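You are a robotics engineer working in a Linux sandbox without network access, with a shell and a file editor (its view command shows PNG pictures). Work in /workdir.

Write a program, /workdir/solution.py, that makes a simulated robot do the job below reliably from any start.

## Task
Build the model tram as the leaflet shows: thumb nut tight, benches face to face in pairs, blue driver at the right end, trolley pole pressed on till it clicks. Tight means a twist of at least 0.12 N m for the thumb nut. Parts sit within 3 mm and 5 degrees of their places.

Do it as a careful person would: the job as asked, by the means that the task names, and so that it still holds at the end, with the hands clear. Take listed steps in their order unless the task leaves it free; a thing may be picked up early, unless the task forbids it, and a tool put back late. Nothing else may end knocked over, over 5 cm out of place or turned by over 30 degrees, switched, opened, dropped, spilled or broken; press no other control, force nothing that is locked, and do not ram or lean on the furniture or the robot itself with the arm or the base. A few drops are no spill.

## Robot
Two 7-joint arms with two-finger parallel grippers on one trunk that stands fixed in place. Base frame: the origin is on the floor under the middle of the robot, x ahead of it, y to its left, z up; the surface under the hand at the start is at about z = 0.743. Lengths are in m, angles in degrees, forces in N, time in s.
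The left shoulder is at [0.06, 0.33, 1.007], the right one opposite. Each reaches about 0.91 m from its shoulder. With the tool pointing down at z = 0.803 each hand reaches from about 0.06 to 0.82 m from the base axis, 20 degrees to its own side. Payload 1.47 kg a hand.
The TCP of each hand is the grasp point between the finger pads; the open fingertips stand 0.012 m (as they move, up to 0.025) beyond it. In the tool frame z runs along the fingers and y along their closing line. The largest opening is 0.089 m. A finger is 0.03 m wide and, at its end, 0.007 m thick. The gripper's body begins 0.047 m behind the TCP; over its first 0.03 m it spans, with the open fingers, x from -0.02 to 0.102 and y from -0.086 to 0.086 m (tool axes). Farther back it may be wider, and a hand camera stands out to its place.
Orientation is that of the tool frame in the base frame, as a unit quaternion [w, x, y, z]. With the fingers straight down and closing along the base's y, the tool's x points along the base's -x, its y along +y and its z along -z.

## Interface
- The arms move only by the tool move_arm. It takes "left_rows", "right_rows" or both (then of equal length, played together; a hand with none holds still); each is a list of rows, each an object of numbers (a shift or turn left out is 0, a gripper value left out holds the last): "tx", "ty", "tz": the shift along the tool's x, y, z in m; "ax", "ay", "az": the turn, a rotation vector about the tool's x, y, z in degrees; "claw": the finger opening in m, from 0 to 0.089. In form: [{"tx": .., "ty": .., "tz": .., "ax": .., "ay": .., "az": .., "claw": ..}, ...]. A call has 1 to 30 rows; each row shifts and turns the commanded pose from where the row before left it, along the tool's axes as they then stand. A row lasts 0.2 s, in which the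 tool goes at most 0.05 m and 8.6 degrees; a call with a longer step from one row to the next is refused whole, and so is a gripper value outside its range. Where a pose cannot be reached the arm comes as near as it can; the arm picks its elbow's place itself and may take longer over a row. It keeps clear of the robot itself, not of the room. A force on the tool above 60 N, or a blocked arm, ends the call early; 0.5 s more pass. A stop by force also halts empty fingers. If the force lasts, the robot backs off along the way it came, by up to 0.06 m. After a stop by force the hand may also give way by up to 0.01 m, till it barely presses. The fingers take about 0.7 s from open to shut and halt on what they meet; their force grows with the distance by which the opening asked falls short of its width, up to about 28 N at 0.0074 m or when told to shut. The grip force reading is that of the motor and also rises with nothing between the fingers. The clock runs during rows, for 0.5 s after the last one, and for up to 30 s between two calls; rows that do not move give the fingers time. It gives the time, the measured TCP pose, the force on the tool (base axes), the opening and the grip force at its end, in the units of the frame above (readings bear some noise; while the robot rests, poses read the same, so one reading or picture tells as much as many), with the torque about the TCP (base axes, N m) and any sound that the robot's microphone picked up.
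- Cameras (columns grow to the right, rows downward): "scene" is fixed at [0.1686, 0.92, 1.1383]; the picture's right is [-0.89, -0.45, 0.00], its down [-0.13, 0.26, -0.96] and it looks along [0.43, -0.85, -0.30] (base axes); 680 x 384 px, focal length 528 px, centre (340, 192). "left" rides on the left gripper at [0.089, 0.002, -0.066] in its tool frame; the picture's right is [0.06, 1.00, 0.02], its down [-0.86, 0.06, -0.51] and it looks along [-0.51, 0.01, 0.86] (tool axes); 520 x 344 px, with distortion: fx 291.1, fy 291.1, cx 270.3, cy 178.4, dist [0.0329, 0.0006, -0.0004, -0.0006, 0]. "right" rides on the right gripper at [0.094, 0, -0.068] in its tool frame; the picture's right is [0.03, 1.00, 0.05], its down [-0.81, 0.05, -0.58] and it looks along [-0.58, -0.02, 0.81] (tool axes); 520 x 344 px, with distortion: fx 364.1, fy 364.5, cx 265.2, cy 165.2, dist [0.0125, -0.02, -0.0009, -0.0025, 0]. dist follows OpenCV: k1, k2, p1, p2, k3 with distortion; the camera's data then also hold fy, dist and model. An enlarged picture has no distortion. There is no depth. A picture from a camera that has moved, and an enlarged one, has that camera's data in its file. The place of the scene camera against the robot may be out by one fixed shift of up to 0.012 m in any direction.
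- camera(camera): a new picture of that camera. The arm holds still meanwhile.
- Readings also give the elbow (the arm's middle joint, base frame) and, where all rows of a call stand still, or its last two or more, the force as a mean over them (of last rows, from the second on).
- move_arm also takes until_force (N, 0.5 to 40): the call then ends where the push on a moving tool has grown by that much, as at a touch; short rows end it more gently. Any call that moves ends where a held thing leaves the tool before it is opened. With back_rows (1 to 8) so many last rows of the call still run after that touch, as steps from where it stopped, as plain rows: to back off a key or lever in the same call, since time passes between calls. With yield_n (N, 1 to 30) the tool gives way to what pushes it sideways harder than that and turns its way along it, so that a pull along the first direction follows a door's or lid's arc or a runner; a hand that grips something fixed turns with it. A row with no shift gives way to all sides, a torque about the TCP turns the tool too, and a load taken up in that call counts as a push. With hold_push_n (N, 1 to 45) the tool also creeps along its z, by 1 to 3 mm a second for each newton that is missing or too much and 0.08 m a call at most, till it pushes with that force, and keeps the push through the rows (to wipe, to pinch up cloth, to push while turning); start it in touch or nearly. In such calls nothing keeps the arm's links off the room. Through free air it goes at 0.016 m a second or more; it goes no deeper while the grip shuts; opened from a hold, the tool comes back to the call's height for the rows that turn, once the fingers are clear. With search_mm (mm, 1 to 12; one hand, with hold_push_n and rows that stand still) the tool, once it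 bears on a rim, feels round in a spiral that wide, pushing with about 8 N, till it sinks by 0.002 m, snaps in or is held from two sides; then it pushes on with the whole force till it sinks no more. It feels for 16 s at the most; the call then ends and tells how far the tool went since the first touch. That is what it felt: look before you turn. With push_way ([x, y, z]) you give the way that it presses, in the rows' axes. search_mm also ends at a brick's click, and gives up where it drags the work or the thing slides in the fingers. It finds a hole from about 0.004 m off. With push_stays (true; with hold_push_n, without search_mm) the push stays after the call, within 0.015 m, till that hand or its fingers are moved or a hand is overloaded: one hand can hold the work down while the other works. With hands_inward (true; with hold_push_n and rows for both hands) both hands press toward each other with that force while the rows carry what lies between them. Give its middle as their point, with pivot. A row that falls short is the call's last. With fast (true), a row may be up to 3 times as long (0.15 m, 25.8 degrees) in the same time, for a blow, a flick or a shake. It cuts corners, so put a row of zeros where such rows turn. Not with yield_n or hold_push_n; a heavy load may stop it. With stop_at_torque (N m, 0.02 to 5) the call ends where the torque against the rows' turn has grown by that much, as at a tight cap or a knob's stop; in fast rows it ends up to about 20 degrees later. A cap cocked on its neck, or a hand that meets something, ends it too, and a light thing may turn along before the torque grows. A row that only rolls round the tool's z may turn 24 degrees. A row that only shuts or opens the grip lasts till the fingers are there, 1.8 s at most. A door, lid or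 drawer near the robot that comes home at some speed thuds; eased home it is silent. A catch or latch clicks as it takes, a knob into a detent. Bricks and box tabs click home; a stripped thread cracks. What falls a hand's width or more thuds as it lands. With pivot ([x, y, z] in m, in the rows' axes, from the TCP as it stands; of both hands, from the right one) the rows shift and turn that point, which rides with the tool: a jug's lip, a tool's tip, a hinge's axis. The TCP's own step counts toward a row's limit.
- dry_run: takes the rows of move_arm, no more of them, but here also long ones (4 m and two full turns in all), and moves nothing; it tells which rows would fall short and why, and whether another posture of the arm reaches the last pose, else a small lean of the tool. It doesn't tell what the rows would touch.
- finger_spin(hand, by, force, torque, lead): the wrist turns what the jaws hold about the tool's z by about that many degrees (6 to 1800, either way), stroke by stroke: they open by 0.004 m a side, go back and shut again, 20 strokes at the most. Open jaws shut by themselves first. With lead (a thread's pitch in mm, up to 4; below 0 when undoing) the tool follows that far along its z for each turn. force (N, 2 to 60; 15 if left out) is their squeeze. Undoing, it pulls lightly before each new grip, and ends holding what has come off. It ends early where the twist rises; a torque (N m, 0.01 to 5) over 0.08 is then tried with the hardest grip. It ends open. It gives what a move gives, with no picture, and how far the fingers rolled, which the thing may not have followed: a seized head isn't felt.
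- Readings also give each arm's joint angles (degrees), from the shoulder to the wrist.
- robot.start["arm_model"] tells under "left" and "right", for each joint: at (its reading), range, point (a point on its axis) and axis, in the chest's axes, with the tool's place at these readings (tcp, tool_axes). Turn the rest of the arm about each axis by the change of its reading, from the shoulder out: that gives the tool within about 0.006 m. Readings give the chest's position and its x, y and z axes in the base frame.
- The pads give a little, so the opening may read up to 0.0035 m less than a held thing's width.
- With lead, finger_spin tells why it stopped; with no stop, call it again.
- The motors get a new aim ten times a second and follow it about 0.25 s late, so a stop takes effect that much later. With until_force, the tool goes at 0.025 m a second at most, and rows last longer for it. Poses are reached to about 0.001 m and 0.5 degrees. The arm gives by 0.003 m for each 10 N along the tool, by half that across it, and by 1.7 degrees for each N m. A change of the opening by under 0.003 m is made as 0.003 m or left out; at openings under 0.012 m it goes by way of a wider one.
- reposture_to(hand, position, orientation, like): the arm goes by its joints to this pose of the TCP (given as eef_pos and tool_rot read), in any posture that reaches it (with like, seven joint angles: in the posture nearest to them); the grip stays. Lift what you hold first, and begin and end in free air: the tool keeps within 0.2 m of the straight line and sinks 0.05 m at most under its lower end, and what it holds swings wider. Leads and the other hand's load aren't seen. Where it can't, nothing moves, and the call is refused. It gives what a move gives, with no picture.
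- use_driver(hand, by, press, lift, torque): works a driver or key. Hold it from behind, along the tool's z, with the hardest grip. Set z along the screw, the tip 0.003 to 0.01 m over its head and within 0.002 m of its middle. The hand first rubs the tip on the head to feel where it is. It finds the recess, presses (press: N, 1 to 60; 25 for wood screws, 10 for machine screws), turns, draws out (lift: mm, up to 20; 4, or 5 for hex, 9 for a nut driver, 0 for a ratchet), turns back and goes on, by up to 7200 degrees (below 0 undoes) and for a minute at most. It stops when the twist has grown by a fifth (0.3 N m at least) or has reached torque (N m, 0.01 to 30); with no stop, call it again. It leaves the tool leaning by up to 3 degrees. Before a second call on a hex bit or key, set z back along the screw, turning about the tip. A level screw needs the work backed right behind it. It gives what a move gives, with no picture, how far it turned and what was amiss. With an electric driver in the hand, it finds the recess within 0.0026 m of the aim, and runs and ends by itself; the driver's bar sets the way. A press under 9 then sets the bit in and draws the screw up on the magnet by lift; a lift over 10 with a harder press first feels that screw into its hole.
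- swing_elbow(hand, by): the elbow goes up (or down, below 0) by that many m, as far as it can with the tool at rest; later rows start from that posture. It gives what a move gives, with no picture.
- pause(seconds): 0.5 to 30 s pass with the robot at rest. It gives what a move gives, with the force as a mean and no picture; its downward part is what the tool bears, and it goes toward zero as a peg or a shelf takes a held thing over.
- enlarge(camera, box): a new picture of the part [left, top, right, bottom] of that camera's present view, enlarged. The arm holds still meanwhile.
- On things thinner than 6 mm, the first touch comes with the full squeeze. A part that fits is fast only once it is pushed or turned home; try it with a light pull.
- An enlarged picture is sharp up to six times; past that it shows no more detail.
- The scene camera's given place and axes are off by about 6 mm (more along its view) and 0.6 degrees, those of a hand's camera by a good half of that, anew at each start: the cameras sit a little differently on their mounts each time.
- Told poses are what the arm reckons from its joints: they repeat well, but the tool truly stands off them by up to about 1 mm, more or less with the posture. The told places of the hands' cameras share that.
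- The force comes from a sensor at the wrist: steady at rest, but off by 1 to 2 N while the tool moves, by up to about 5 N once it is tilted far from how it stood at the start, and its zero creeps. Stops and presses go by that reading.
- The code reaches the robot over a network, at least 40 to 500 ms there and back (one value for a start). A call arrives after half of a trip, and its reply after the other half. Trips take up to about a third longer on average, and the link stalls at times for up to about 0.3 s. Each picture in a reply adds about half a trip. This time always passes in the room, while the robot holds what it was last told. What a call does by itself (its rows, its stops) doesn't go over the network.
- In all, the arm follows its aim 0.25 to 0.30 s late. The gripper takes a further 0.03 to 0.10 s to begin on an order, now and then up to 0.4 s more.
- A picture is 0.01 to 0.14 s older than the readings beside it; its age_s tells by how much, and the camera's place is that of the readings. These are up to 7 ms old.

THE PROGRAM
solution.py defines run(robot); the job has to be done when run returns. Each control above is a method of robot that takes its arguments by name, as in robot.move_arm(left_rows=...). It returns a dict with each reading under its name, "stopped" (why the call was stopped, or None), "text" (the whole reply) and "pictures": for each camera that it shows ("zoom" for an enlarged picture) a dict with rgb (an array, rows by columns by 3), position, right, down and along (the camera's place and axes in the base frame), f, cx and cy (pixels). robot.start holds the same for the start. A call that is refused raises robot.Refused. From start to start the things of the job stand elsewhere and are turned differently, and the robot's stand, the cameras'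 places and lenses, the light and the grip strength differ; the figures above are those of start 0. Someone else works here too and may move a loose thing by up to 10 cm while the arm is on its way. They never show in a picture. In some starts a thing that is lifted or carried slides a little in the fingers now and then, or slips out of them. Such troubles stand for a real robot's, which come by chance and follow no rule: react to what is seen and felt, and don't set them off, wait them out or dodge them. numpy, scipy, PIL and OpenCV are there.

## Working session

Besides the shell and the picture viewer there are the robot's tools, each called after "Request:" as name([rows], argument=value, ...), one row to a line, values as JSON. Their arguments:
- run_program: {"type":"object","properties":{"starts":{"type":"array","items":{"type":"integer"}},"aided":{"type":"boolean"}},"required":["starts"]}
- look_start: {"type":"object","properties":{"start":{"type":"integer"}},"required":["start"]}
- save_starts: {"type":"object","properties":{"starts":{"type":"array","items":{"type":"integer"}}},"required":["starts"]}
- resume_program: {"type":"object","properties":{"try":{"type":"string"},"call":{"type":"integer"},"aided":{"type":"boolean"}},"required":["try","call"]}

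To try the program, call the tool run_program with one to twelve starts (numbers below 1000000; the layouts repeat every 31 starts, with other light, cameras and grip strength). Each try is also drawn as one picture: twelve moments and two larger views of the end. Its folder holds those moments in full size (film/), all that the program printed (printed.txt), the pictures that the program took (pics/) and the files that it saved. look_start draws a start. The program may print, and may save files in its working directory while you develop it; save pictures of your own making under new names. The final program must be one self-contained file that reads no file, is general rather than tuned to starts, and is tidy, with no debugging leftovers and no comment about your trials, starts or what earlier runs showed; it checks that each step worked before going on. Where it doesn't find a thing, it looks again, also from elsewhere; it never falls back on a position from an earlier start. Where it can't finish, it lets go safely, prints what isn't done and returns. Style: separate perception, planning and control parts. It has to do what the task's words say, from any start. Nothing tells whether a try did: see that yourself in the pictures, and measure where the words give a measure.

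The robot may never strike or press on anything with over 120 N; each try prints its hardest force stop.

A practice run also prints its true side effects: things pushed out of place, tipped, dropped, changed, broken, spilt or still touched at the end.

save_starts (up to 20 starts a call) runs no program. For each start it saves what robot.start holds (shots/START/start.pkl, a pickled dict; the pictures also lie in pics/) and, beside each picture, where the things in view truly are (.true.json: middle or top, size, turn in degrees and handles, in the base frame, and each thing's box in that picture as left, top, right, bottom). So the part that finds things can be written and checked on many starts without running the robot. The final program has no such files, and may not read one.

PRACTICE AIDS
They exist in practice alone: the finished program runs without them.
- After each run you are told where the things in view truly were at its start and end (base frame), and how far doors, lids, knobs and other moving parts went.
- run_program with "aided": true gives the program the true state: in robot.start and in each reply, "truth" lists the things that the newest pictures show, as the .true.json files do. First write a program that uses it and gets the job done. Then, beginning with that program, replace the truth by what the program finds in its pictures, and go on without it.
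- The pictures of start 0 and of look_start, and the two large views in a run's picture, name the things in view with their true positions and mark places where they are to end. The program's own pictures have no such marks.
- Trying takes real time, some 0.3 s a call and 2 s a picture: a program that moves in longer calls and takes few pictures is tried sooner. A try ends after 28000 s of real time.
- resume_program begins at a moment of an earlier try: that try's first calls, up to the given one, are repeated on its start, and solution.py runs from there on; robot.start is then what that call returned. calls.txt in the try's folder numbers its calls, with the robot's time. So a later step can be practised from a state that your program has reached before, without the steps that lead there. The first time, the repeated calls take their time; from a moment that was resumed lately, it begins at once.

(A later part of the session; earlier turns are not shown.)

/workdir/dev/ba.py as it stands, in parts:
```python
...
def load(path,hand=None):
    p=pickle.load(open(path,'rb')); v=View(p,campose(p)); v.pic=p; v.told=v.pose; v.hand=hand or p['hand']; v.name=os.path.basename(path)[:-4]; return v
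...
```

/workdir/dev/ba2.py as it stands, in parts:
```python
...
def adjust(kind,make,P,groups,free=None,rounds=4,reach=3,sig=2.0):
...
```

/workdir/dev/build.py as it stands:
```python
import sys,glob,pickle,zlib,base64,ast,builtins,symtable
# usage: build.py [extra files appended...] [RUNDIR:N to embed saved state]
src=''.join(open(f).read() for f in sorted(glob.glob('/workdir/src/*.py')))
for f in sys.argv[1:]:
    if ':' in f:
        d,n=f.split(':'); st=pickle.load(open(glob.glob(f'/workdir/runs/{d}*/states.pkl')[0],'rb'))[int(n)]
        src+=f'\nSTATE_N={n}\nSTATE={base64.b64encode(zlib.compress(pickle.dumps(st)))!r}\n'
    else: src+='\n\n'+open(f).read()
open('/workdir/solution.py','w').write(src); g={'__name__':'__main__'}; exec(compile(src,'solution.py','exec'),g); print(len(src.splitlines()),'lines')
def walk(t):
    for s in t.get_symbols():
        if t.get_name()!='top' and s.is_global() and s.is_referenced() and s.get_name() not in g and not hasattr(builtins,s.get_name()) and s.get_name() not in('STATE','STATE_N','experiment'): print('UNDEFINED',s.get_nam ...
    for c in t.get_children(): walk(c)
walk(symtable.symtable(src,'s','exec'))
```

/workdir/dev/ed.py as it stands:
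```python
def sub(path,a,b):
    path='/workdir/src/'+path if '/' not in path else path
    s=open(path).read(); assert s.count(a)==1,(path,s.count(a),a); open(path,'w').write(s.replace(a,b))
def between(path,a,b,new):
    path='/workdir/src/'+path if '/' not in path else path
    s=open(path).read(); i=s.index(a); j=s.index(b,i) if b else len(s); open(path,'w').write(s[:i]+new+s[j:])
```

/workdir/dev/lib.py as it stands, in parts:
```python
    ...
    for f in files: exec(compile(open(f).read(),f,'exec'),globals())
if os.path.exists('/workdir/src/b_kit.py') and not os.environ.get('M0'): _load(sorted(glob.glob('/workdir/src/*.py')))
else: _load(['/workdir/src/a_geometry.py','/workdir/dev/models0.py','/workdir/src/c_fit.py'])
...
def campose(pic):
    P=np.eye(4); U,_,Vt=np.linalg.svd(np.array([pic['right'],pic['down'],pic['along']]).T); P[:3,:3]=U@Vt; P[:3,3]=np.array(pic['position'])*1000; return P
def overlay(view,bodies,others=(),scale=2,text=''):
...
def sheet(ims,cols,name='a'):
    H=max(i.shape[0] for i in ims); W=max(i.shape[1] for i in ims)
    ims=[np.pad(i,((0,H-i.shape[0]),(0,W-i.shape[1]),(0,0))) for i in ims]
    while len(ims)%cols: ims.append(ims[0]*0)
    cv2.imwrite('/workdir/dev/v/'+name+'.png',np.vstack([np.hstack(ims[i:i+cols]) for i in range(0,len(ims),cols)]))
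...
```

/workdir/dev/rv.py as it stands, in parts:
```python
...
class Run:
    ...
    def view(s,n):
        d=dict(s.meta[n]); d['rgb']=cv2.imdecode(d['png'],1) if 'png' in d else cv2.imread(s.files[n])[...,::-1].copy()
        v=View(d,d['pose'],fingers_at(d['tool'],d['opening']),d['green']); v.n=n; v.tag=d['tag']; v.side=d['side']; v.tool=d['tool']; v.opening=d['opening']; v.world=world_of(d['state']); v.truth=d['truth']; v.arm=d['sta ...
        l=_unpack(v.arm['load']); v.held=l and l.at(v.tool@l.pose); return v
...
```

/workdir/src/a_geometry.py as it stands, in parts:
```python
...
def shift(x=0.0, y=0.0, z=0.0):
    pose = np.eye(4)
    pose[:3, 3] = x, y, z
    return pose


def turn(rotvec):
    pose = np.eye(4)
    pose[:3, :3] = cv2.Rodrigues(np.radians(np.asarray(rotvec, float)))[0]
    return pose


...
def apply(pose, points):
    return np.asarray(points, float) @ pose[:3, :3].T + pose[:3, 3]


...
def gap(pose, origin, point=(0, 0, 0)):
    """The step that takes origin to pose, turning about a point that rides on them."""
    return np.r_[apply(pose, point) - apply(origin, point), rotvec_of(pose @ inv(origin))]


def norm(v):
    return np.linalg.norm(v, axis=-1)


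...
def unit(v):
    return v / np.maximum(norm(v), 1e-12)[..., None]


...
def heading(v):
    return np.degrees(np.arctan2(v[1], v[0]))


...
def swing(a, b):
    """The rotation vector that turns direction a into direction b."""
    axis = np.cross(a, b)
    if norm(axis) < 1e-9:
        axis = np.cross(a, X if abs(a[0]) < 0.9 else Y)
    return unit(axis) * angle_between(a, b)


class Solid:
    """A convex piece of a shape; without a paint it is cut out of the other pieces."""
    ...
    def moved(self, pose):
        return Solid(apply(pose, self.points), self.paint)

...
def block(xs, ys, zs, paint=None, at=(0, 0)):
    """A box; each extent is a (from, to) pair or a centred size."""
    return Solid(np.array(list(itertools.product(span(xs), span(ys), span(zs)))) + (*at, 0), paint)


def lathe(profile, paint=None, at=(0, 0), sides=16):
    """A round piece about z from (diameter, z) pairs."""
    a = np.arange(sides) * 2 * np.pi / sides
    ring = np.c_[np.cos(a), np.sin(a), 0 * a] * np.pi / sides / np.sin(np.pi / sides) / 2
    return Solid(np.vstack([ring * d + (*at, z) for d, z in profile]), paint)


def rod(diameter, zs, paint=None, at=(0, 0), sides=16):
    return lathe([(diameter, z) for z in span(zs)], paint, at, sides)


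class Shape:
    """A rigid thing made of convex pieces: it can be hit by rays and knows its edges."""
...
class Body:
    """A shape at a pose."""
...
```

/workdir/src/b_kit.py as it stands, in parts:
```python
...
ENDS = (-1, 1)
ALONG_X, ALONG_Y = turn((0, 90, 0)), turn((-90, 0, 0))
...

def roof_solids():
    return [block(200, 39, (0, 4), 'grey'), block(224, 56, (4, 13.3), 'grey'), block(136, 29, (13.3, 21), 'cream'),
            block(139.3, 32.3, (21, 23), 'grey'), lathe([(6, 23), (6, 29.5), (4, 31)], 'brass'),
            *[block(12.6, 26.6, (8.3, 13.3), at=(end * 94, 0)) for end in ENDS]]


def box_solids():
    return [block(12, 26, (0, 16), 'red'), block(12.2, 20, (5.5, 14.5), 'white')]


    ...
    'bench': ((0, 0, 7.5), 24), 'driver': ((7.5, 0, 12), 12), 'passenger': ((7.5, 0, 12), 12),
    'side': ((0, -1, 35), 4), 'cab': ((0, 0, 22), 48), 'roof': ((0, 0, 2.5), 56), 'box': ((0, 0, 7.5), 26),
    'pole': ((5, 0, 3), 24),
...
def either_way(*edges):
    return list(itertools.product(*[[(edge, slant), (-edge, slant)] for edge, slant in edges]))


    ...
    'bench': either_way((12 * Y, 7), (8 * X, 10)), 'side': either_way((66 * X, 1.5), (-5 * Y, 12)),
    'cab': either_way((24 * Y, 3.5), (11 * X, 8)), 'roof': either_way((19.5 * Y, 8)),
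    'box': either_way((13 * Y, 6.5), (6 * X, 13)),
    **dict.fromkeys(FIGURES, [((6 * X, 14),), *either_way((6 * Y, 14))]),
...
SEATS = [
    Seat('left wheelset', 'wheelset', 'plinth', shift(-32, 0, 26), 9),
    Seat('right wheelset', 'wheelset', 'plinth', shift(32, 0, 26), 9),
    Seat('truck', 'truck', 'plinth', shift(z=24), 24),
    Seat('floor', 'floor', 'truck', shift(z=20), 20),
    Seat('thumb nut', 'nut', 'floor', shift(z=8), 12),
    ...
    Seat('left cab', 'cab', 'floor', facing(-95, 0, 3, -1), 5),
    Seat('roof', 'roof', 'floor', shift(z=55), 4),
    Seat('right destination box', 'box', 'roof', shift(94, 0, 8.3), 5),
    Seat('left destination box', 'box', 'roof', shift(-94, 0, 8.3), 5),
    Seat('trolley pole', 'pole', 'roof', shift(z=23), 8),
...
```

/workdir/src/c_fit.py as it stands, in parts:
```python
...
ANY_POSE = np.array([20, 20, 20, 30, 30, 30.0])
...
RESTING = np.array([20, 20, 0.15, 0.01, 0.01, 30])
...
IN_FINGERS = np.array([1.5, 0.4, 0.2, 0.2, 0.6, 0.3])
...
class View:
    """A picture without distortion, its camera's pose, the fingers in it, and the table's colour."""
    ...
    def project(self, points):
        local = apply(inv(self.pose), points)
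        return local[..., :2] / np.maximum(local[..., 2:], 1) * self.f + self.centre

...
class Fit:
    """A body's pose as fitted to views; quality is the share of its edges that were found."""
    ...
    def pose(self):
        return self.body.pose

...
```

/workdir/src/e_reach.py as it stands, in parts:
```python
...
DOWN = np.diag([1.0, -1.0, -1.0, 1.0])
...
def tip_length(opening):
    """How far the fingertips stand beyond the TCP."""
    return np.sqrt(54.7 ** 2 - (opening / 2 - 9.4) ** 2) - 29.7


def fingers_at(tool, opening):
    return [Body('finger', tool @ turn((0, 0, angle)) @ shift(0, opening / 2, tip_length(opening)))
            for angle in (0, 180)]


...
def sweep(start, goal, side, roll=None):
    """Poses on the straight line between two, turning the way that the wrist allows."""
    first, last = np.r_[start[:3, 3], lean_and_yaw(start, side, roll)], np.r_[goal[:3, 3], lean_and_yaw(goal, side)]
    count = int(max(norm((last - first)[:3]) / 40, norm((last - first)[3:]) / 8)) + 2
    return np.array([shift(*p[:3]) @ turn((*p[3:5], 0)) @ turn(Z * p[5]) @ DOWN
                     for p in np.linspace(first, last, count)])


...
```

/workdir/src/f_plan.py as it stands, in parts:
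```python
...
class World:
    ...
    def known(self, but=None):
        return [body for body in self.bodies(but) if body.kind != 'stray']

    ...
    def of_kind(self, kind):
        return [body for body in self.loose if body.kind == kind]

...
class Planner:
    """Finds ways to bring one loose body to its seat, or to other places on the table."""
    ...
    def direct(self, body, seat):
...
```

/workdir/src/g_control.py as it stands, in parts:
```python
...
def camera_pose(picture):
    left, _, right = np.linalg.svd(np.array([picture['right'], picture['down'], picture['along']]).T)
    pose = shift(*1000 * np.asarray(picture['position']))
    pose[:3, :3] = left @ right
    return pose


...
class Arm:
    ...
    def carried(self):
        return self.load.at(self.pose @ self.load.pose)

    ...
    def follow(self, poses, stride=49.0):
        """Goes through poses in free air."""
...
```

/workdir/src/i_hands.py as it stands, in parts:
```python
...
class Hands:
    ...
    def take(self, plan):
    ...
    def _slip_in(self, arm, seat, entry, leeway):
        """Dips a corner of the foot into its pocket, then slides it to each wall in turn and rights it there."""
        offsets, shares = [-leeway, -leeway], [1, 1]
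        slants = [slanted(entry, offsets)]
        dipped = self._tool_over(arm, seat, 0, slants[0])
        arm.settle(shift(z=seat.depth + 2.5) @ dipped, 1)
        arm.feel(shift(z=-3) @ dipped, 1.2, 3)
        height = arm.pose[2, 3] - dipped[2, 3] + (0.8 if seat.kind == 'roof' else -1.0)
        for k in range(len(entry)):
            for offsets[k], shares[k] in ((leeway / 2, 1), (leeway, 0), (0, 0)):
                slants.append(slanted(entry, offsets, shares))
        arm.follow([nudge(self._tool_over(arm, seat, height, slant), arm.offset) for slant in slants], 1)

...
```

View /workdir/dev/v/a.png

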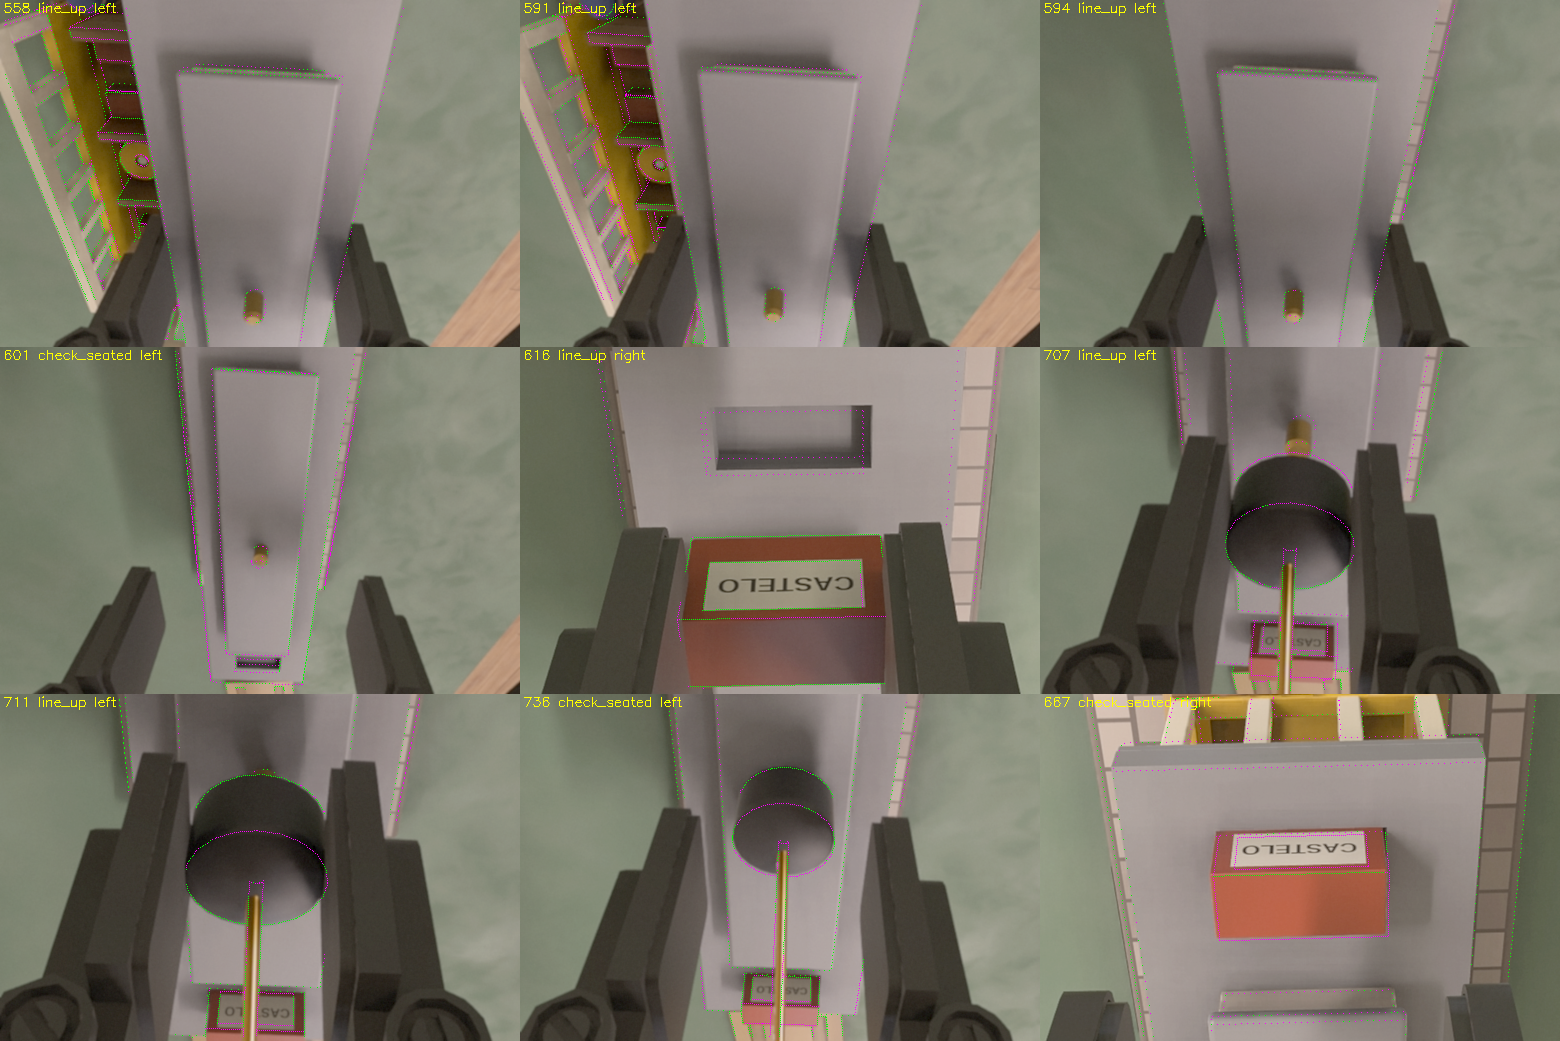

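```bash
cd /workdir && cat > dev/e3.py <<'E'
def experiment(job):
    w=job.world; seat=[s for s in SEATS if s.kind=='roof'][0]; body=w.of_kind('roof')[0]
    plan=Planner(w,body).direct(body,seat)[0]; arm=job.hands.take(plan)
    cam=np.array([169,920,1138.])
    arm.follow([shift(z=200)@arm.aim])
    for p,off in (((430,520,1020),(0,0,-.45)),((430,520,1020),(0,0,-3))):
        d=unit(unit(cam-p)+off)
        goal=shift(*p)@turn(swing(-Z,d))@turn(Z*(heading(d)-90))@DOWN
        try: arm.follow(list(sweep(arm.aim,goal,'left',arm.roll)))
        except Setback as e: print(e)
        pic=job.robot.camera(camera='scene')['pictures']['scene']; v=View(pic,camera_pose(pic),green=np.ones(3))
        for x in (0,85):
            c=v.project(apply(arm.carried.pose,(x,0,5))); h=np.array([170,96])/(1 if x==0 else 2.5)
            job.robot.enlarge(camera='scene',box=np.r_[c-h,c+h].round().astype(int).tolist())
E
python3 dev/build.py dev/log.py dev/e3.py 029_start7:544; sed -n 542,546p runs/029_start7/calls.txt
```

```text
2410 lines
542 1025.9 s move_arm
543 1027.6 s move_arm
544 1027.7 s enlarge
545 1028.2 s dry_run
546 1033.1 s move_arm
```

Request:
resume_program(try="029_start7", call=544, aided=true)

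```text
start 7: the program ran to its end; ended at 1050 s after 14 calls; force stops 0; side effects: tram roof is still touched; picture: runs/030_start7/film.png
truly, at the start (base frame, m): cobbled plinth middle [0.623, -0.021, 0.78], turned -79.0 degrees; wheelset middle [0.61, -0.36, 0.759], turned 125.0 degrees; wheelset middle [0.425, -0.472, 0.759], turned -81.0 degrees; tram truck middle [0.483, 0.136, 0.761], turned -18.0 degrees; tram floor middle [0.462, -0.069, 0.752], turned 80.0 degrees; tram bench middle [0.442, 0.234, 0.763], turned 89.0 degrees; tram bench middle [0.601, -0.266, 0.763], turned -142.0 degrees; tram bench middle [0.48, -0.342, 0.763], turned 11.0 degrees; tram bench middle [0.445, 0.514, 0.763], turned -92.0 degrees; driver figure middle [0.663, -0.269, 0.768], turned -105.0 degrees; passenger figure middle [0.539, -0.187, 0.768], turned -116.0 degrees; tram side middle [0.52, 0.32, 0.78], turned -72.0 degrees; tram side middle [0.562, 0.334, 0.78], turned 108.0 degrees; tram cab middle [0.439, -0.375, 0.776], turned -61.0 degrees; tram cab middle [0.571, -0.525, 0.776], turned -117.0 degrees; tram roof middle [0.772, 0.347, 0.764], turned 81.0 degrees
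truly, at the end (base frame, m): cobbled plinth middle [0.621, -0.02, 0.78], turned -78.0 degrees; tram floor middle [0.621, -0.021, 0.796], turned 102.0 degrees; tram bench middle [0.626, -0.044, 0.81], turned -78.0 degrees; tram bench middle [0.632, -0.073, 0.81], turned 101.0 degrees; tram bench middle [0.616, 0.003, 0.81], turned 102.0 degrees; passenger figure middle [0.607, 0.052, 0.815], turned -91.0 degrees; tram side middle [0.601, -0.024, 0.823], turned -78.0 degrees; tram side middle [0.642, -0.017, 0.823], turned 101.0 degrees; tram cab middle [0.64, -0.114, 0.823], turned -78.0 degrees; tram cab middle [0.602, 0.073, 0.823], turned 102.0 degrees; tram roof middle [0.769, 0.347, 0.898], turned 81.0 degrees; destination box middle [0.757, -0.074, 0.757], turned -1.0 degrees; destination box middle [0.56, -0.449, 0.757], turned 131.0 degrees; trolley pole middle [0.787, -0.277, 0.756], turned -74.0 degrees; wall holder middle [0.541, 0.327, 0.753], turned -72.0 degrees; tram leaflet middle [0.938, 0.007, 0.874], turned -94.0 degrees
Traceback (most recent call last):
  File "solution.py", line 2379, in run
    if 'experiment' in globals(): experiment(job)
                                  ~~~~~~~~~~^^^^^
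  File "solution.py", line 2398, in experiment
    arm.follow([shift(z=200)@arm.aim])
    ~~~~~~~~~~^^^^^^^^^^^^^^^^^^^^^^^^
  File "solution.py", line 1664, in follow
    raise Setback(f'the {self.side} arm fell short')
<run_path>.Setback: the left arm fell short
```

```bash
cd /workdir && sed -i 's/arm.follow(\[shift(z=200)@arm.aim\])/arm.follow([shift(0,0,60)@arm.aim,shift(-200,0,200)@arm.aim])/' dev/e3.py && python3 dev/build.py dev/log.py dev/e3.py 029_start7:544
```

```text
2410 lines
```

Request:
resume_program(try="029_start7", call=544, aided=true)

```text
start 7: the program ran to its end; ended at 1058 s after 22 calls; force stops 0; side effects: tram roof is still touched; picture: runs/031_start7/film.png
truly, at the start (base frame, m): cobbled plinth middle [0.623, -0.021, 0.78], turned -79.0 degrees; wheelset middle [0.61, -0.36, 0.759], turned 125.0 degrees; wheelset middle [0.425, -0.472, 0.759], turned -81.0 degrees; tram truck middle [0.483, 0.136, 0.761], turned -18.0 degrees; tram floor middle [0.462, -0.069, 0.752], turned 80.0 degrees; tram bench middle [0.442, 0.234, 0.763], turned 89.0 degrees; tram bench middle [0.601, -0.266, 0.763], turned -142.0 degrees; tram bench middle [0.48, -0.342, 0.763], turned 11.0 degrees; tram bench middle [0.445, 0.514, 0.763], turned -92.0 degrees; driver figure middle [0.663, -0.269, 0.768], turned -105.0 degrees; passenger figure middle [0.539, -0.187, 0.768], turned -116.0 degrees; tram side middle [0.52, 0.32, 0.78], turned -72.0 degrees; tram side middle [0.562, 0.334, 0.78], turned 108.0 degrees; tram cab middle [0.439, -0.375, 0.776], turned -61.0 degrees; tram cab middle [0.571, -0.525, 0.776], turned -117.0 degrees; tram roof middle [0.772, 0.347, 0.764], turned 81.0 degrees
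truly, at the end (base frame, m): cobbled plinth middle [0.621, -0.02, 0.78], turned -78.0 degrees; tram floor middle [0.621, -0.021, 0.796], turned 102.0 degrees; tram bench middle [0.626, -0.044, 0.81], turned -78.0 degrees; tram bench middle [0.61, 0.032, 0.81], turned -78.0 degrees; tram bench middle [0.632, -0.073, 0.81], turned 101.0 degrees; tram bench middle [0.616, 0.003, 0.81], turned 102.0 degrees; passenger figure middle [0.607, 0.052, 0.815], turned -91.0 degrees; tram side middle [0.601, -0.024, 0.823], turned -78.0 degrees; tram side middle [0.642, -0.017, 0.823], turned 101.0 degrees; tram cab middle [0.64, -0.114, 0.823], turned -78.0 degrees; tram cab middle [0.602, 0.073, 0.823], turned 102.0 degrees; tram roof middle [0.431, 0.524, 1.01], turned 33.0 degrees; destination box middle [0.757, -0.074, 0.757], turned -1.0 degrees; trolley pole middle [0.787, -0.277, 0.756], turned -74.0 degrees; wheel rest middle [0.406, 0.37, 0.753], turned -77.0 degrees; wall holder middle [0.541, 0.327, 0.753], turned -72.0 degrees
```

```bash
cd /workdir && ls runs/031_start7/pics | grep png | tail -8; cat > dev/last.py <<'E'
# python3 last.py RUN count [k] [cols]: the last zoom pictures of a run
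import sys,glob,os,cv2,numpy as np
fs=sorted(glob.glob(f'/workdir/runs/{sys.argv[1]}*/pics/*zoom.png'),key=lambda f:int(os.path.basename(f).split('_')[0]))[-int(sys.argv[2]):]
k=float(sys.argv[3]) if len(sys.argv)>3 else 1; cols=int(sys.argv[4]) if len(sys.argv)>4 else 2
ims=[cv2.resize((255*(cv2.imread(f)/255.)**.6).astype('u1'),None,fx=k,fy=k) for f in fs]
H=max(i.shape[0] for i in ims); W=max(i.shape[1] for i in ims); ims=[np.pad(i,((0,H-i.shape[0]),(0,W-i.shape[1]),(0,0))) for i in ims]
while len(ims)%cols: ims.append(ims[0]*0)
cv2.imwrite('/workdir/dev/v/a.png',np.vstack([np.hstack(ims[i:i+cols]) for i in range(0,len(ims),cols)]))
E
python3 dev/last.py 031 4
```

```text
600_right.png
606_zoom.png
614_scene.png
615_zoom.png
616_zoom.png
618_scene.png
619_zoom.png
620_zoom.png
```

View /workdir/dev/v/a.png

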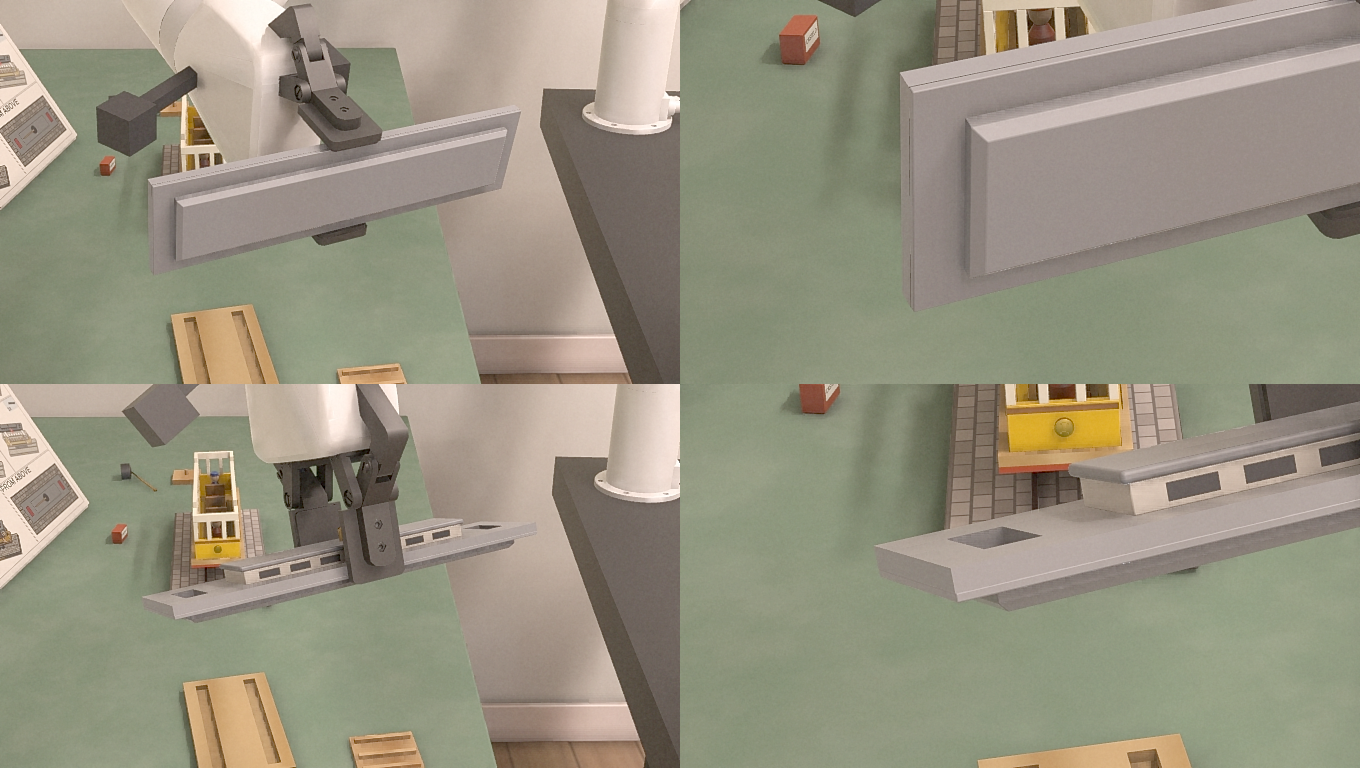

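```bash
cd /workdir/dev && cat ba2.py t14.py; sed -n 1,68p ba.py | head -70; cat ../runs/031_start7/pics/615_zoom.json | head -c 600
```

```text
# parametric shape fit: groups = [(pose, views, others, freedom)], make(params)->solids
from rv import *
def adjust(kind,make,P,groups,free=None,rounds=4,reach=3,sig=2.0):
    names=free or list(P); P=dict(P); P0=dict(P); poses=[g[0] for g in groups]
    for it in range(rounds):
        sh=Shape(make(**P)); dV=[(np.vstack([s.points for s in sorted(make(**{**P,n:P[n]+.01}),key=lambda s:s.paint is None)])-sh.vertices)/.01 for n in names]
        H=np.eye(len(names))/sig**2; b=np.array([P0[n]-P[n] for n in names])/sig**2; qs=[]
        for i,(p0,views,others,fr) in enumerate(groups):
            f=Fit(Body(kind,poses[i],sh),views,others,fr,reach if it==0 else 1.2); poses[i]=f.pose; qs.append(f.quality)
            if f.quality<.5: continue
            A=np.zeros((6+len(names),)*2); A[:6,:6]=f.stiffness; r=np.zeros(len(A))
            for t in f.traces:
                way,w=t.match(f.pose,max(1.2,(.5 if it<2 else .3)/t.pixel)); S=t.slopes(f.pose,f.body.middle); a,c,u=t.source[:,0].astype(int),t.source[:,1].astype(int),t.source[:,2:]
                J=np.c_[S,np.array([(((d[a]*(1-u)+d[c]*u)@f.pose[:3,:3].T)*S[:,:3]).sum(1) for d in dV]).T]; w=w*min(1,60/len(w))/max(.7,.12/t.pixel)**2
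                A+=J.T@(J*w[:,None]); r+=J.T@(way*w)
            K=A[6:,:6]@np.linalg.inv(A[:6,:6]); H+=A[6:,6:]-K@A[:6,6:]; b+=r[6:]-K@r[:6]
        d=np.linalg.solve(H,b)
        for n,x in zip(names,d): P[n]+=x
    sd=np.sqrt(np.diag(np.linalg.inv(H)))
    print(kind,'q',np.round(qs,2),' '.join(f'{n}={P[n]:.2f}({s:.2f})' for n,s in zip(names,sd)))
    return P,poses,Shape(make(**P))
from ba2 import *
def make(x0,x1,w,z0,z1,bx0,bx1,bw,z2,cx1,cw,cz):
    return [block((x0,x1), w, (z0, z1), 'brown'), block((bx0, bx1), bw, (z1, z2), 'brown'), block((bx1, cx1), cw, (z1, cz), 'red')]
P=dict(x0=-7.8,x1=7.8,w=23.6,z0=0.2,z1=13,bx0=-7.8,bx1=-4.2,bw=23.6,z2=28.7,cx1=7.5,cw=22.6,cz=14.6)
R=Run('021'); groups=[]
for n,d in R.meta.items():
    if d['tag']=='locate':
        v=R.view(n); w=v.world; b=min(w.of_kind('bench'),key=lambda b:norm(b.middle-v.tool[:3,3])); p=b.pose.copy(); p[2,3]=w.table.level
        groups.append((p,[v],w.known(b),RESTING*(1,1,.05,1,1,1)))
    if d['tag']=='check_seated':
        v=R.view(n); w=v.world; b=list(w.model.values())[-1]
        groups.append((b.pose,[v],w.known(b),RESTING*(1,1,.05,1,1,1)))
print(w.table.level)
P,poses,sh=adjust('bench',make,P,groups,sig=.5)
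sheet([overlay(v,[Body('bench',p,sh)],scale=1) for p,g in zip(poses,groups) for v in g[1]],3)
from lib import *
import inspect
def bundle(objs, fixed={}, iters=(2,2,1.5,1,1,.7,.7,.5,.5), corr=None, vsig=(.3,.06), psig=1.5, csig=(5,1)):
    """objs: list of dict(kind,pose,views(list of View with .told,.hand),free(6),others)"""
    par={}
    for o in objs:
        k=o['kind']
        par[k]={n:float(p.default) for n,p in inspect.signature(MAKERS[k]).parameters.items() if not isinstance(p.default,str)}
    p0={k:dict(v) for k,v in par.items()}
    views=list({id(v):v for o in objs for v in o['views']}.values())
    corr=corr or {}
    for v in views: corr.setdefault(v.hand,np.zeros(6)); v.err=np.zeros(6)
    idx={};n=0
    def add(key,m):
        nonlocal n; idx[key]=slice(n,n+m); n+=m
    for h in corr: add(h,6)
    for v in views: add(id(v),6)
    for o in objs: add(id(o),6); o['p0']=o['pose']
    names={k:[a for a in par[k] if a not in fixed.get(k,'').split()] if fixed.get(k)!='*' else [] for k in par}
    for k in par: add('s'+k,len(names[k]))
    def setviews():
        for v in views:
            c=corr[v.hand]; v.pose=nudge(v.told@shift(*c[:3])@turn(c[3:]),v.err)
    for blur in iters:
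      for rep in range(2):
        setviews()
        H=np.zeros((n,n)); g=np.zeros(n)
        def prior(key,val,sig):
            i=np.arange(n)[idx[key]]; H[i,i]+=1/np.asarray(sig,float)**2; g[i]-=val/np.asarray(sig,float)**2
        for h in corr: prior(h,corr[h],np.repeat(csig,3))
        for v in views: prior(id(v),v.err,np.repeat(vsig,3))
        dV={}
        for k in par:
            SHAPES[k]=Shape(MAKERS[k](**par[k]))
            verts=lambda p: np.vstack([s.points for s in sorted(MAKERS[k](**p),key=lambda s:s.paint is None)])
            dV[k]=np.array([(verts({**par[k],a:par[k][a]+.01})-verts(par[k]))/.01 for a in names[k]]).reshape(-1,len(SHAPES[k].vertices),3)
            prior('s'+k,np.array([par[k][a]-p0[k][a] for a in names[k]]),psig)
        for o in objs:
            b=Body(o['kind'],o['pose']); prior(id(o),gap(o['pose'],o['p0']),o['free']); o['q']=[]
            oth=[Body(x['kind'],x['pose']) for x in objs if x is not o and x.get('scene')==o.get('scene') and norm(x['pose'][:3,3]-o['pose'][:3,3])<150]
            for v in o['views']:
                t=Trace(v,b,oth,max(2*blur,1.3))
                if len(t.points)<12: continue
                way,w=t.match(b.pose,max(1,.5*blur/t.pixel)); w=w*min(1,200/len(w))/max(.7,.08/t.pixel)**2
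                o['q'].append(round(float(t.support(b.pose).mean()),2))
                J=np.zeros((len(w),n)); s=t.slopes(b.pose,b.pose[:3,3]); J[:,idx[id(o)]]=s
                c=-t.slopes(b.pose,v.eye); J[:,idx[id(v)]]=c; J[:,idx[v.hand]]=c@np.kron(np.eye(2),v.pose[:3,:3])
                a_,b_,sh=t.source.T; d=dV[o['kind']]
                dp=d[:,a_.astype(int)]*(1-sh)[:,None]+d[:,b_.astype(int)]*sh[:,None]
                J[:,idx['s'+o['kind']]]=((dp@b.pose[:3,:3].T)*s[:,:3]).sum(2).T
                H+=J.T@(J*w[:,None]); g+=J.T@(way*w)
        x=np.linalg.solve(H,g)
        for h in corr: corr[h]=corr[h]+x[idx[h]]
        for v in views: v.err=v.err+x[idx[id(v)]]
        for o in objs: o['pose']=nudge(o['pose'],x[idx[id(o)]])
        for k in par:
            for a,d in zip(names[k],x[idx['s'+k]]): par[k][a]+=d
    setviews(); sd=np.sqrt(np.diag(np.linalg.inv(H)))
    for h in corr: print(h,corr[h],sd[idx[h]])
    print('view err rms',np.sqrt(np.mean([v.err**2 for v in views],0)))
    for o in objs: print(o['kind'],o['pose'][:3,3],rotvec_of(o['pose']),o['q'])
    for k in par:
        SHAPES[k]=Shape(MAKERS[k](**par[k]))
        if names[k]: print(k,' '.join(f'{a}={par[k][a]:.2f}'+('?' if s>.3 else '') for a,s in zip(names[k],sd[idx['s'+k]])))
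    return corr,par
def load(path,hand=None):
    p=pickle.load(open(path,'rb')); v=View(p,campose(p)); v.pic=p; v.told=v.pose; v.hand=hand or p['hand']; v.name=os.path.basename(path)[:-4]; return v
P=lambda x,y,yaw,z: shift(x,y,z)@turn((0,0,yaw))
{"position": [0.3951, 1.0157, 1.2369], "right": [-0.9978, -0.0657, 0.0], "down": [-0.0279, 0.4244, -0.9051], "along": [0.0594, -0.9031, -0.4253], "f": 956.3, "cx": 334.0, "cy": 198.0, "age_s": 0.097}
```

```bash
cd /workdir/dev && cat > t15.py <<'E'
from ba2 import *
import json
def make(pl,pw,pc,pz,L,W,z0,z1,W2,W3,z2,cl,cw,z3,tl,tw,z4,kl,kw,pd,pz1,pd2):
    return [Solid(np.vstack([block(pl-2*pc,pw-2*pc,(0,0)).points[::2],block(pl,pw,(pz,z0)).points]),'grey'),
            block(L,W,(z0,z1),'grey'),Solid(np.vstack([block(L,W2,(z1,z1)).points[::2],block(L,W3,(z2,z2)).points[::2]]),'grey'),
            block(cl,cw,(z2,z3),'cream'),block(tl,tw,(z3,z4),'grey'),lathe([(pd,z4),(pd,pz1),(pd2,31)],'brass'),
            *[block(kl,kw,(z2-5,z2),at=(end*94,0)) for end in ENDS]]
P=dict(pl=202,pw=38,pc=2.5,pz=3,L=224,W=56,z0=6,z1=8,W2=55.9,W3=53,z2=13,cl=136,cw=29,z3=21,tl=139.3,tw=32.3,z4=23,kl=12.6,kw=26.6,pd=6,pz1=29.5,pd2=4)
fs=sorted(glob.glob('/workdir/runs/031*/pics/6[12]*zoom.png')); groups=[]; cam=np.array([169,920,1138.]); p=np.array((430,520,1020))
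grip=shift(0,0,2.5)@DOWN@shift(z=-tip_length(56))
for k,off in enumerate(((0,0,-.45),(0,0,-3))):
    vs=[]
    for f in fs[2*k:2*k+2]:
        d=json.load(open(f[:-3]+'json')); d['rgb']=cv2.imread(f)[...,::-1].copy()
        dd=unit(unit(cam-p)+off); goal=shift(*p)@turn(swing(-Z,dd))@turn(Z*(heading(dd)-90))@DOWN
        vs.append(View(d,campose(d),fingers_at(goal,56)))
    f=Fit(Body('roof',goal@inv(grip),Shape(make(**P))),vs,(),ANY_POSE*(1,1,1,.03,.03,.03),15); print(f.quality,gap(f.pose,goal@inv(grip)))
    for v in vs: v.fingers=fingers_at(f.pose@grip,56)
    groups+=[(f.pose,vs,(),ANY_POSE*(.1,.1,.1,.02,.02,.02))]*2
R=Run('029')
for n in (550,583,601,615,616,619,627,655,656,667,706,707,736):
    v=R.view(n); w=v.world; b=(w.of_kind('roof') or [w.model['roof']])[0]; p=b.pose.copy(); p[2,3]=w.table.level+(97 if n>600 else 0)
    groups.append((p,[v],[x for x in [*w.known(b),v.held] if x],RESTING*(1,1,3,1,1,1)))
P,poses,sh=adjust('roof',make,P,groups,free=[k for k in P if k not in('L','W')],sig=1,rounds=6)
ims=[overlay(v,[Body('roof',p,sh)],scale=1) for p,g in zip(poses,groups) for v in g[1]]
sheet([ims[k] for k in (1,5,8,12)],2)
E
python3 t15.py
```

```text
0.7413980391751787 [-7.12 22.32 12.25 -1.46 -1.11 -0.65]
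0.7648886186437177 [-0.55  0.35  0.32  0.31 -0.34 -0.27]
roof q [0.86 0.86 0.81 0.81 0.87 0.89 0.82 0.86 0.81 0.93 0.82 0.94 0.94 0.8  0.78 0.83 0.89] pl=202.71(0.15) pw=38.24(0.13) pc=2.27(0.07) pz=2.59(0.07) z0=6.11(0.05) z1=8.08(0.44) W2=55.60(0.32) W3=55.63(0.05) z2=12.91(0.05) cl=134.97(0.14) cw=29.03(0.21) z3=20.59(0.06) tl=139.00(0.13) tw=32.31(0.07) z4=22.52(0.07) kl=12.57(0.05) kw=26.45(0.07) pd=5.60(0.15) pz1=29.53(0.37) pd2=3.78(0.39)
```

View /workdir/dev/v/a.png

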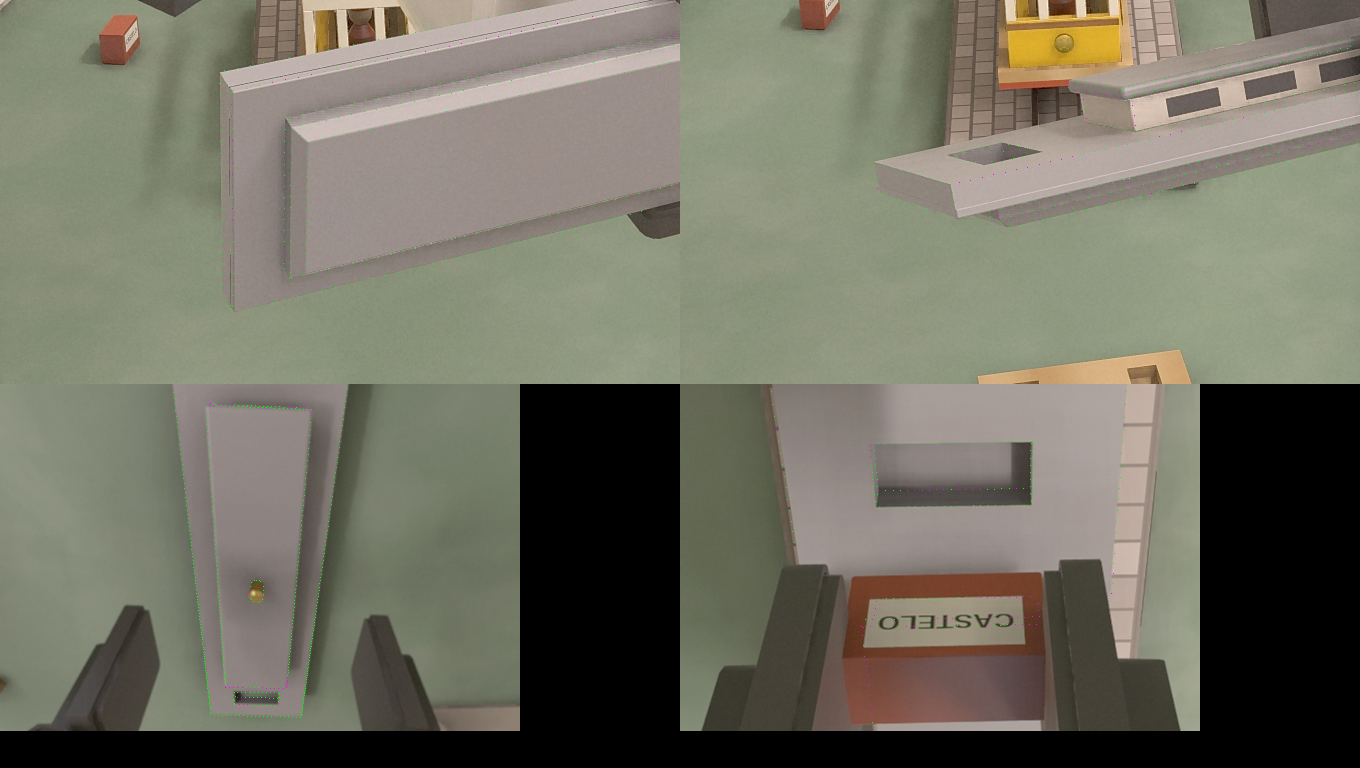

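```bash
cd /workdir/dev && python3 - <<'E'
from ed import *
between('b_kit.py','def roof_solids','def box_solids','''def roof_solids():
    plug = np.vstack([block(198, 33.7, (0, 6)).points, block(202.7, 38.3, (2.6, 6)).points])
    return [Solid(plug, 'grey'), block(224, 55.8, (6, 13), 'grey'), block(135, 29, (13, 20.6), 'cream'),
            block(139, 32.3, (20.6, 22.6), 'grey'), lathe([(5.7, 22.6), (5.7, 29.5), (3.8, 31)], 'brass'),
            *[block(12.6, 26.5, (8, 13), at=(end * 94, 0)) for end in ENDS]]


''')
sub('b_kit.py',"shift(z=55), 4)","shift(z=53), 6)")
sub('b_kit.py',"shift(94, 0, 8.3)","shift(94, 0, 8)")
sub('b_kit.py',"shift(-94, 0, 8.3)","shift(-94, 0, 8)")
sub('b_kit.py',""" 'roof': either_way((19.5 * Y, 8)),
    'box'"""," 'box'")
sub('b_kit.py',"'roof': ((0, 0, 2.5), 56)","'roof': ((0, 0, 4), 56)")
sub('i_hands.py',"+ (0.8 if seat.kind == 'roof' else -1.0)","- 1")
E
RAW=1 python3 rv.py 029 668-692
```

```text
(no output)
```

View /workdir/dev/v/a.png

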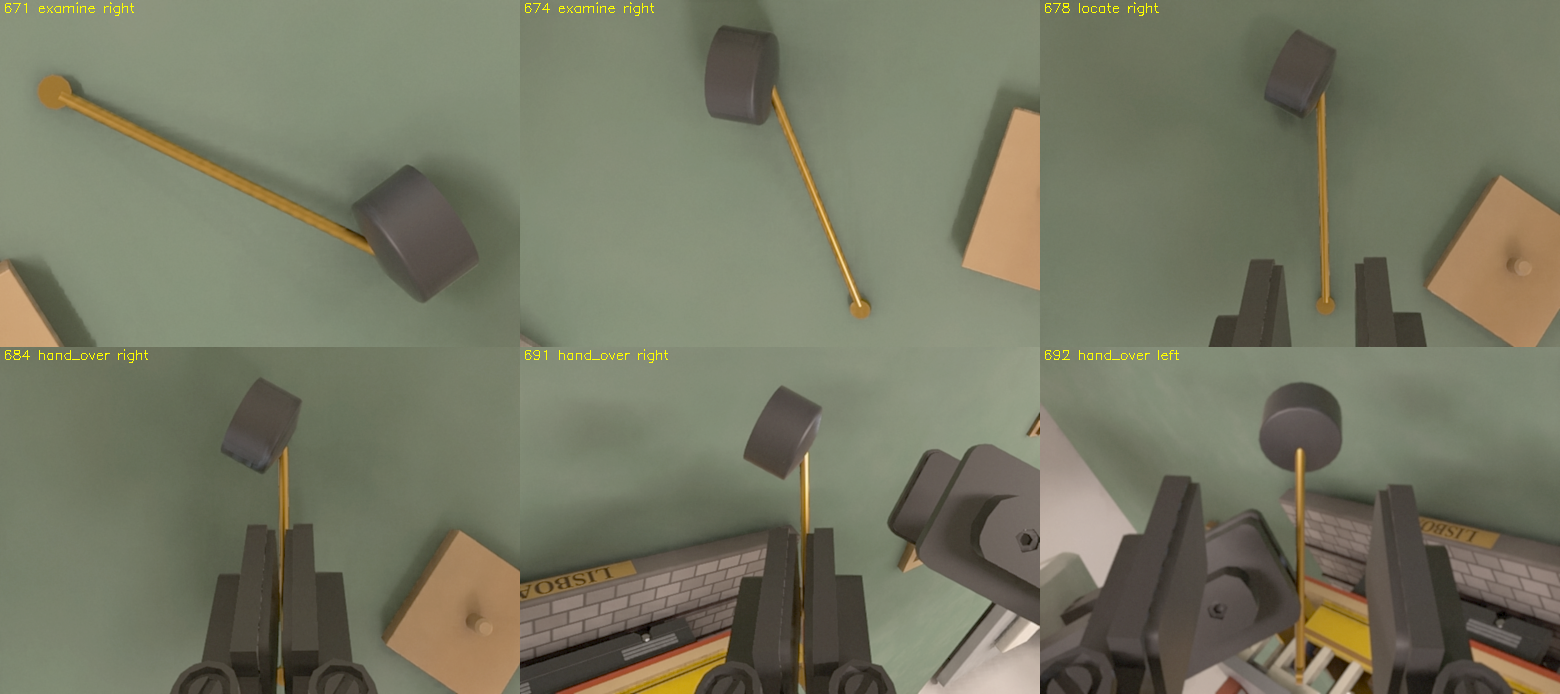

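```bash
cd /workdir/dev && cat > t16.py <<'E'
from ba2 import *
def make(D,D0,z0,z1,D2,z2,z3,rz,ang,L,rd,wd):
    R_=shift(z=rz)@turn((0,-ang,0))
    return [lathe([(D0,0),(D,z0),(D,z1),(D2,z2),(6,z3)],'black',sides=24), rod(rd,(0,L),'brass',sides=12).moved(R_), rod(wd,2.2,'brass',sides=12).moved(R_@shift(z=L)@ALONG_Y)]
P=dict(D=24,D0=23,z0=.6,z1=12,D2=22,z2=13.2,z3=14,rz=13,ang=61,L=70.4,rd=2.3,wd=5.9)
R=Run('029'); groups=[]
V={n:R.view(n) for n in (671,674,678,684,691,692,706,707,710,711,736)}
b=V[678].world.of_kind('pole')[0]
groups.append((b.pose,[V[671],V[674],V[678]],(),ANY_POSE/4))
groups.append((V[684].held.pose,[V[684]],(),ANY_POSE/20))
V[692].fingers+=V[691].fingers
groups.append((V[691].held.pose,[V[691],V[692]],(),ANY_POSE/20))
groups.append((V[711].held.pose,[V[710],V[711]],V[711].world.known(),ANY_POSE/20))
w=V[736].world; b=w.model['trolley pole']; groups.append((b.pose,[V[736]],w.known(b),RESTING))
P,poses,sh=adjust('pole',make,P,groups,free=[k for k in P if k!='D'],sig=1,rounds=6)
ims=[overlay(v,[Body('pole',p,sh)],scale=1) for p,g in zip(poses,groups) for v in g[1]]
print(gap(inv(V[711].tool)@poses[3],inv(V[711].tool)@V[711].held.pose))
sheet([ims[k] for k in (0,1,4,5,7,8)],3)
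def mb(l,w,z1,tw,t0,t1): return [block(l, w, (0.3, z1), 'red'), block(l+.2, tw, (t0, t1), 'white')]
groups=[]
for n in (607,631,647):
    v=R.view(n); w=v.world; b=min(w.of_kind('box'),key=lambda b:norm(b.middle-v.tool[:3,3])); p=b.pose.copy(); p[2,3]=w.table.level; groups.append((p,[v],w.known(b),RESTING*(1,1,.3,1,1,1)))
for n in (616,620,656,660):
    v=R.view(n); groups.append((v.held.pose,[v],v.world.known(),IN_FINGERS))
adjust('box',mb,dict(l=12,w=26,z1=16,tw=20,t0=5.5,t1=14.5),groups,sig=1)
E
python3 t16.py
```

```text
pole q [0.78 0.85 0.71 0.81 0.76] D0=22.98(0.91) z0=0.13(0.11) z1=10.99(0.65) D2=23.21(0.08) z2=13.05(0.11) z3=14.00(1.00) rz=13.25(0.13) ang=61.25(0.25) L=69.10(0.11) rd=2.08(0.03) wd=5.88(0.10)
[ 0.83 -0.13 -1.01 -0.8  -0.34 -0.39]
box q [0.98 0.96 0.96 0.92 0.94 0.95 0.94] l=11.84(0.04) w=25.81(0.03) z1=16.27(0.05) tw=20.25(0.05) t0=5.34(0.04) t1=14.47(0.04)
```

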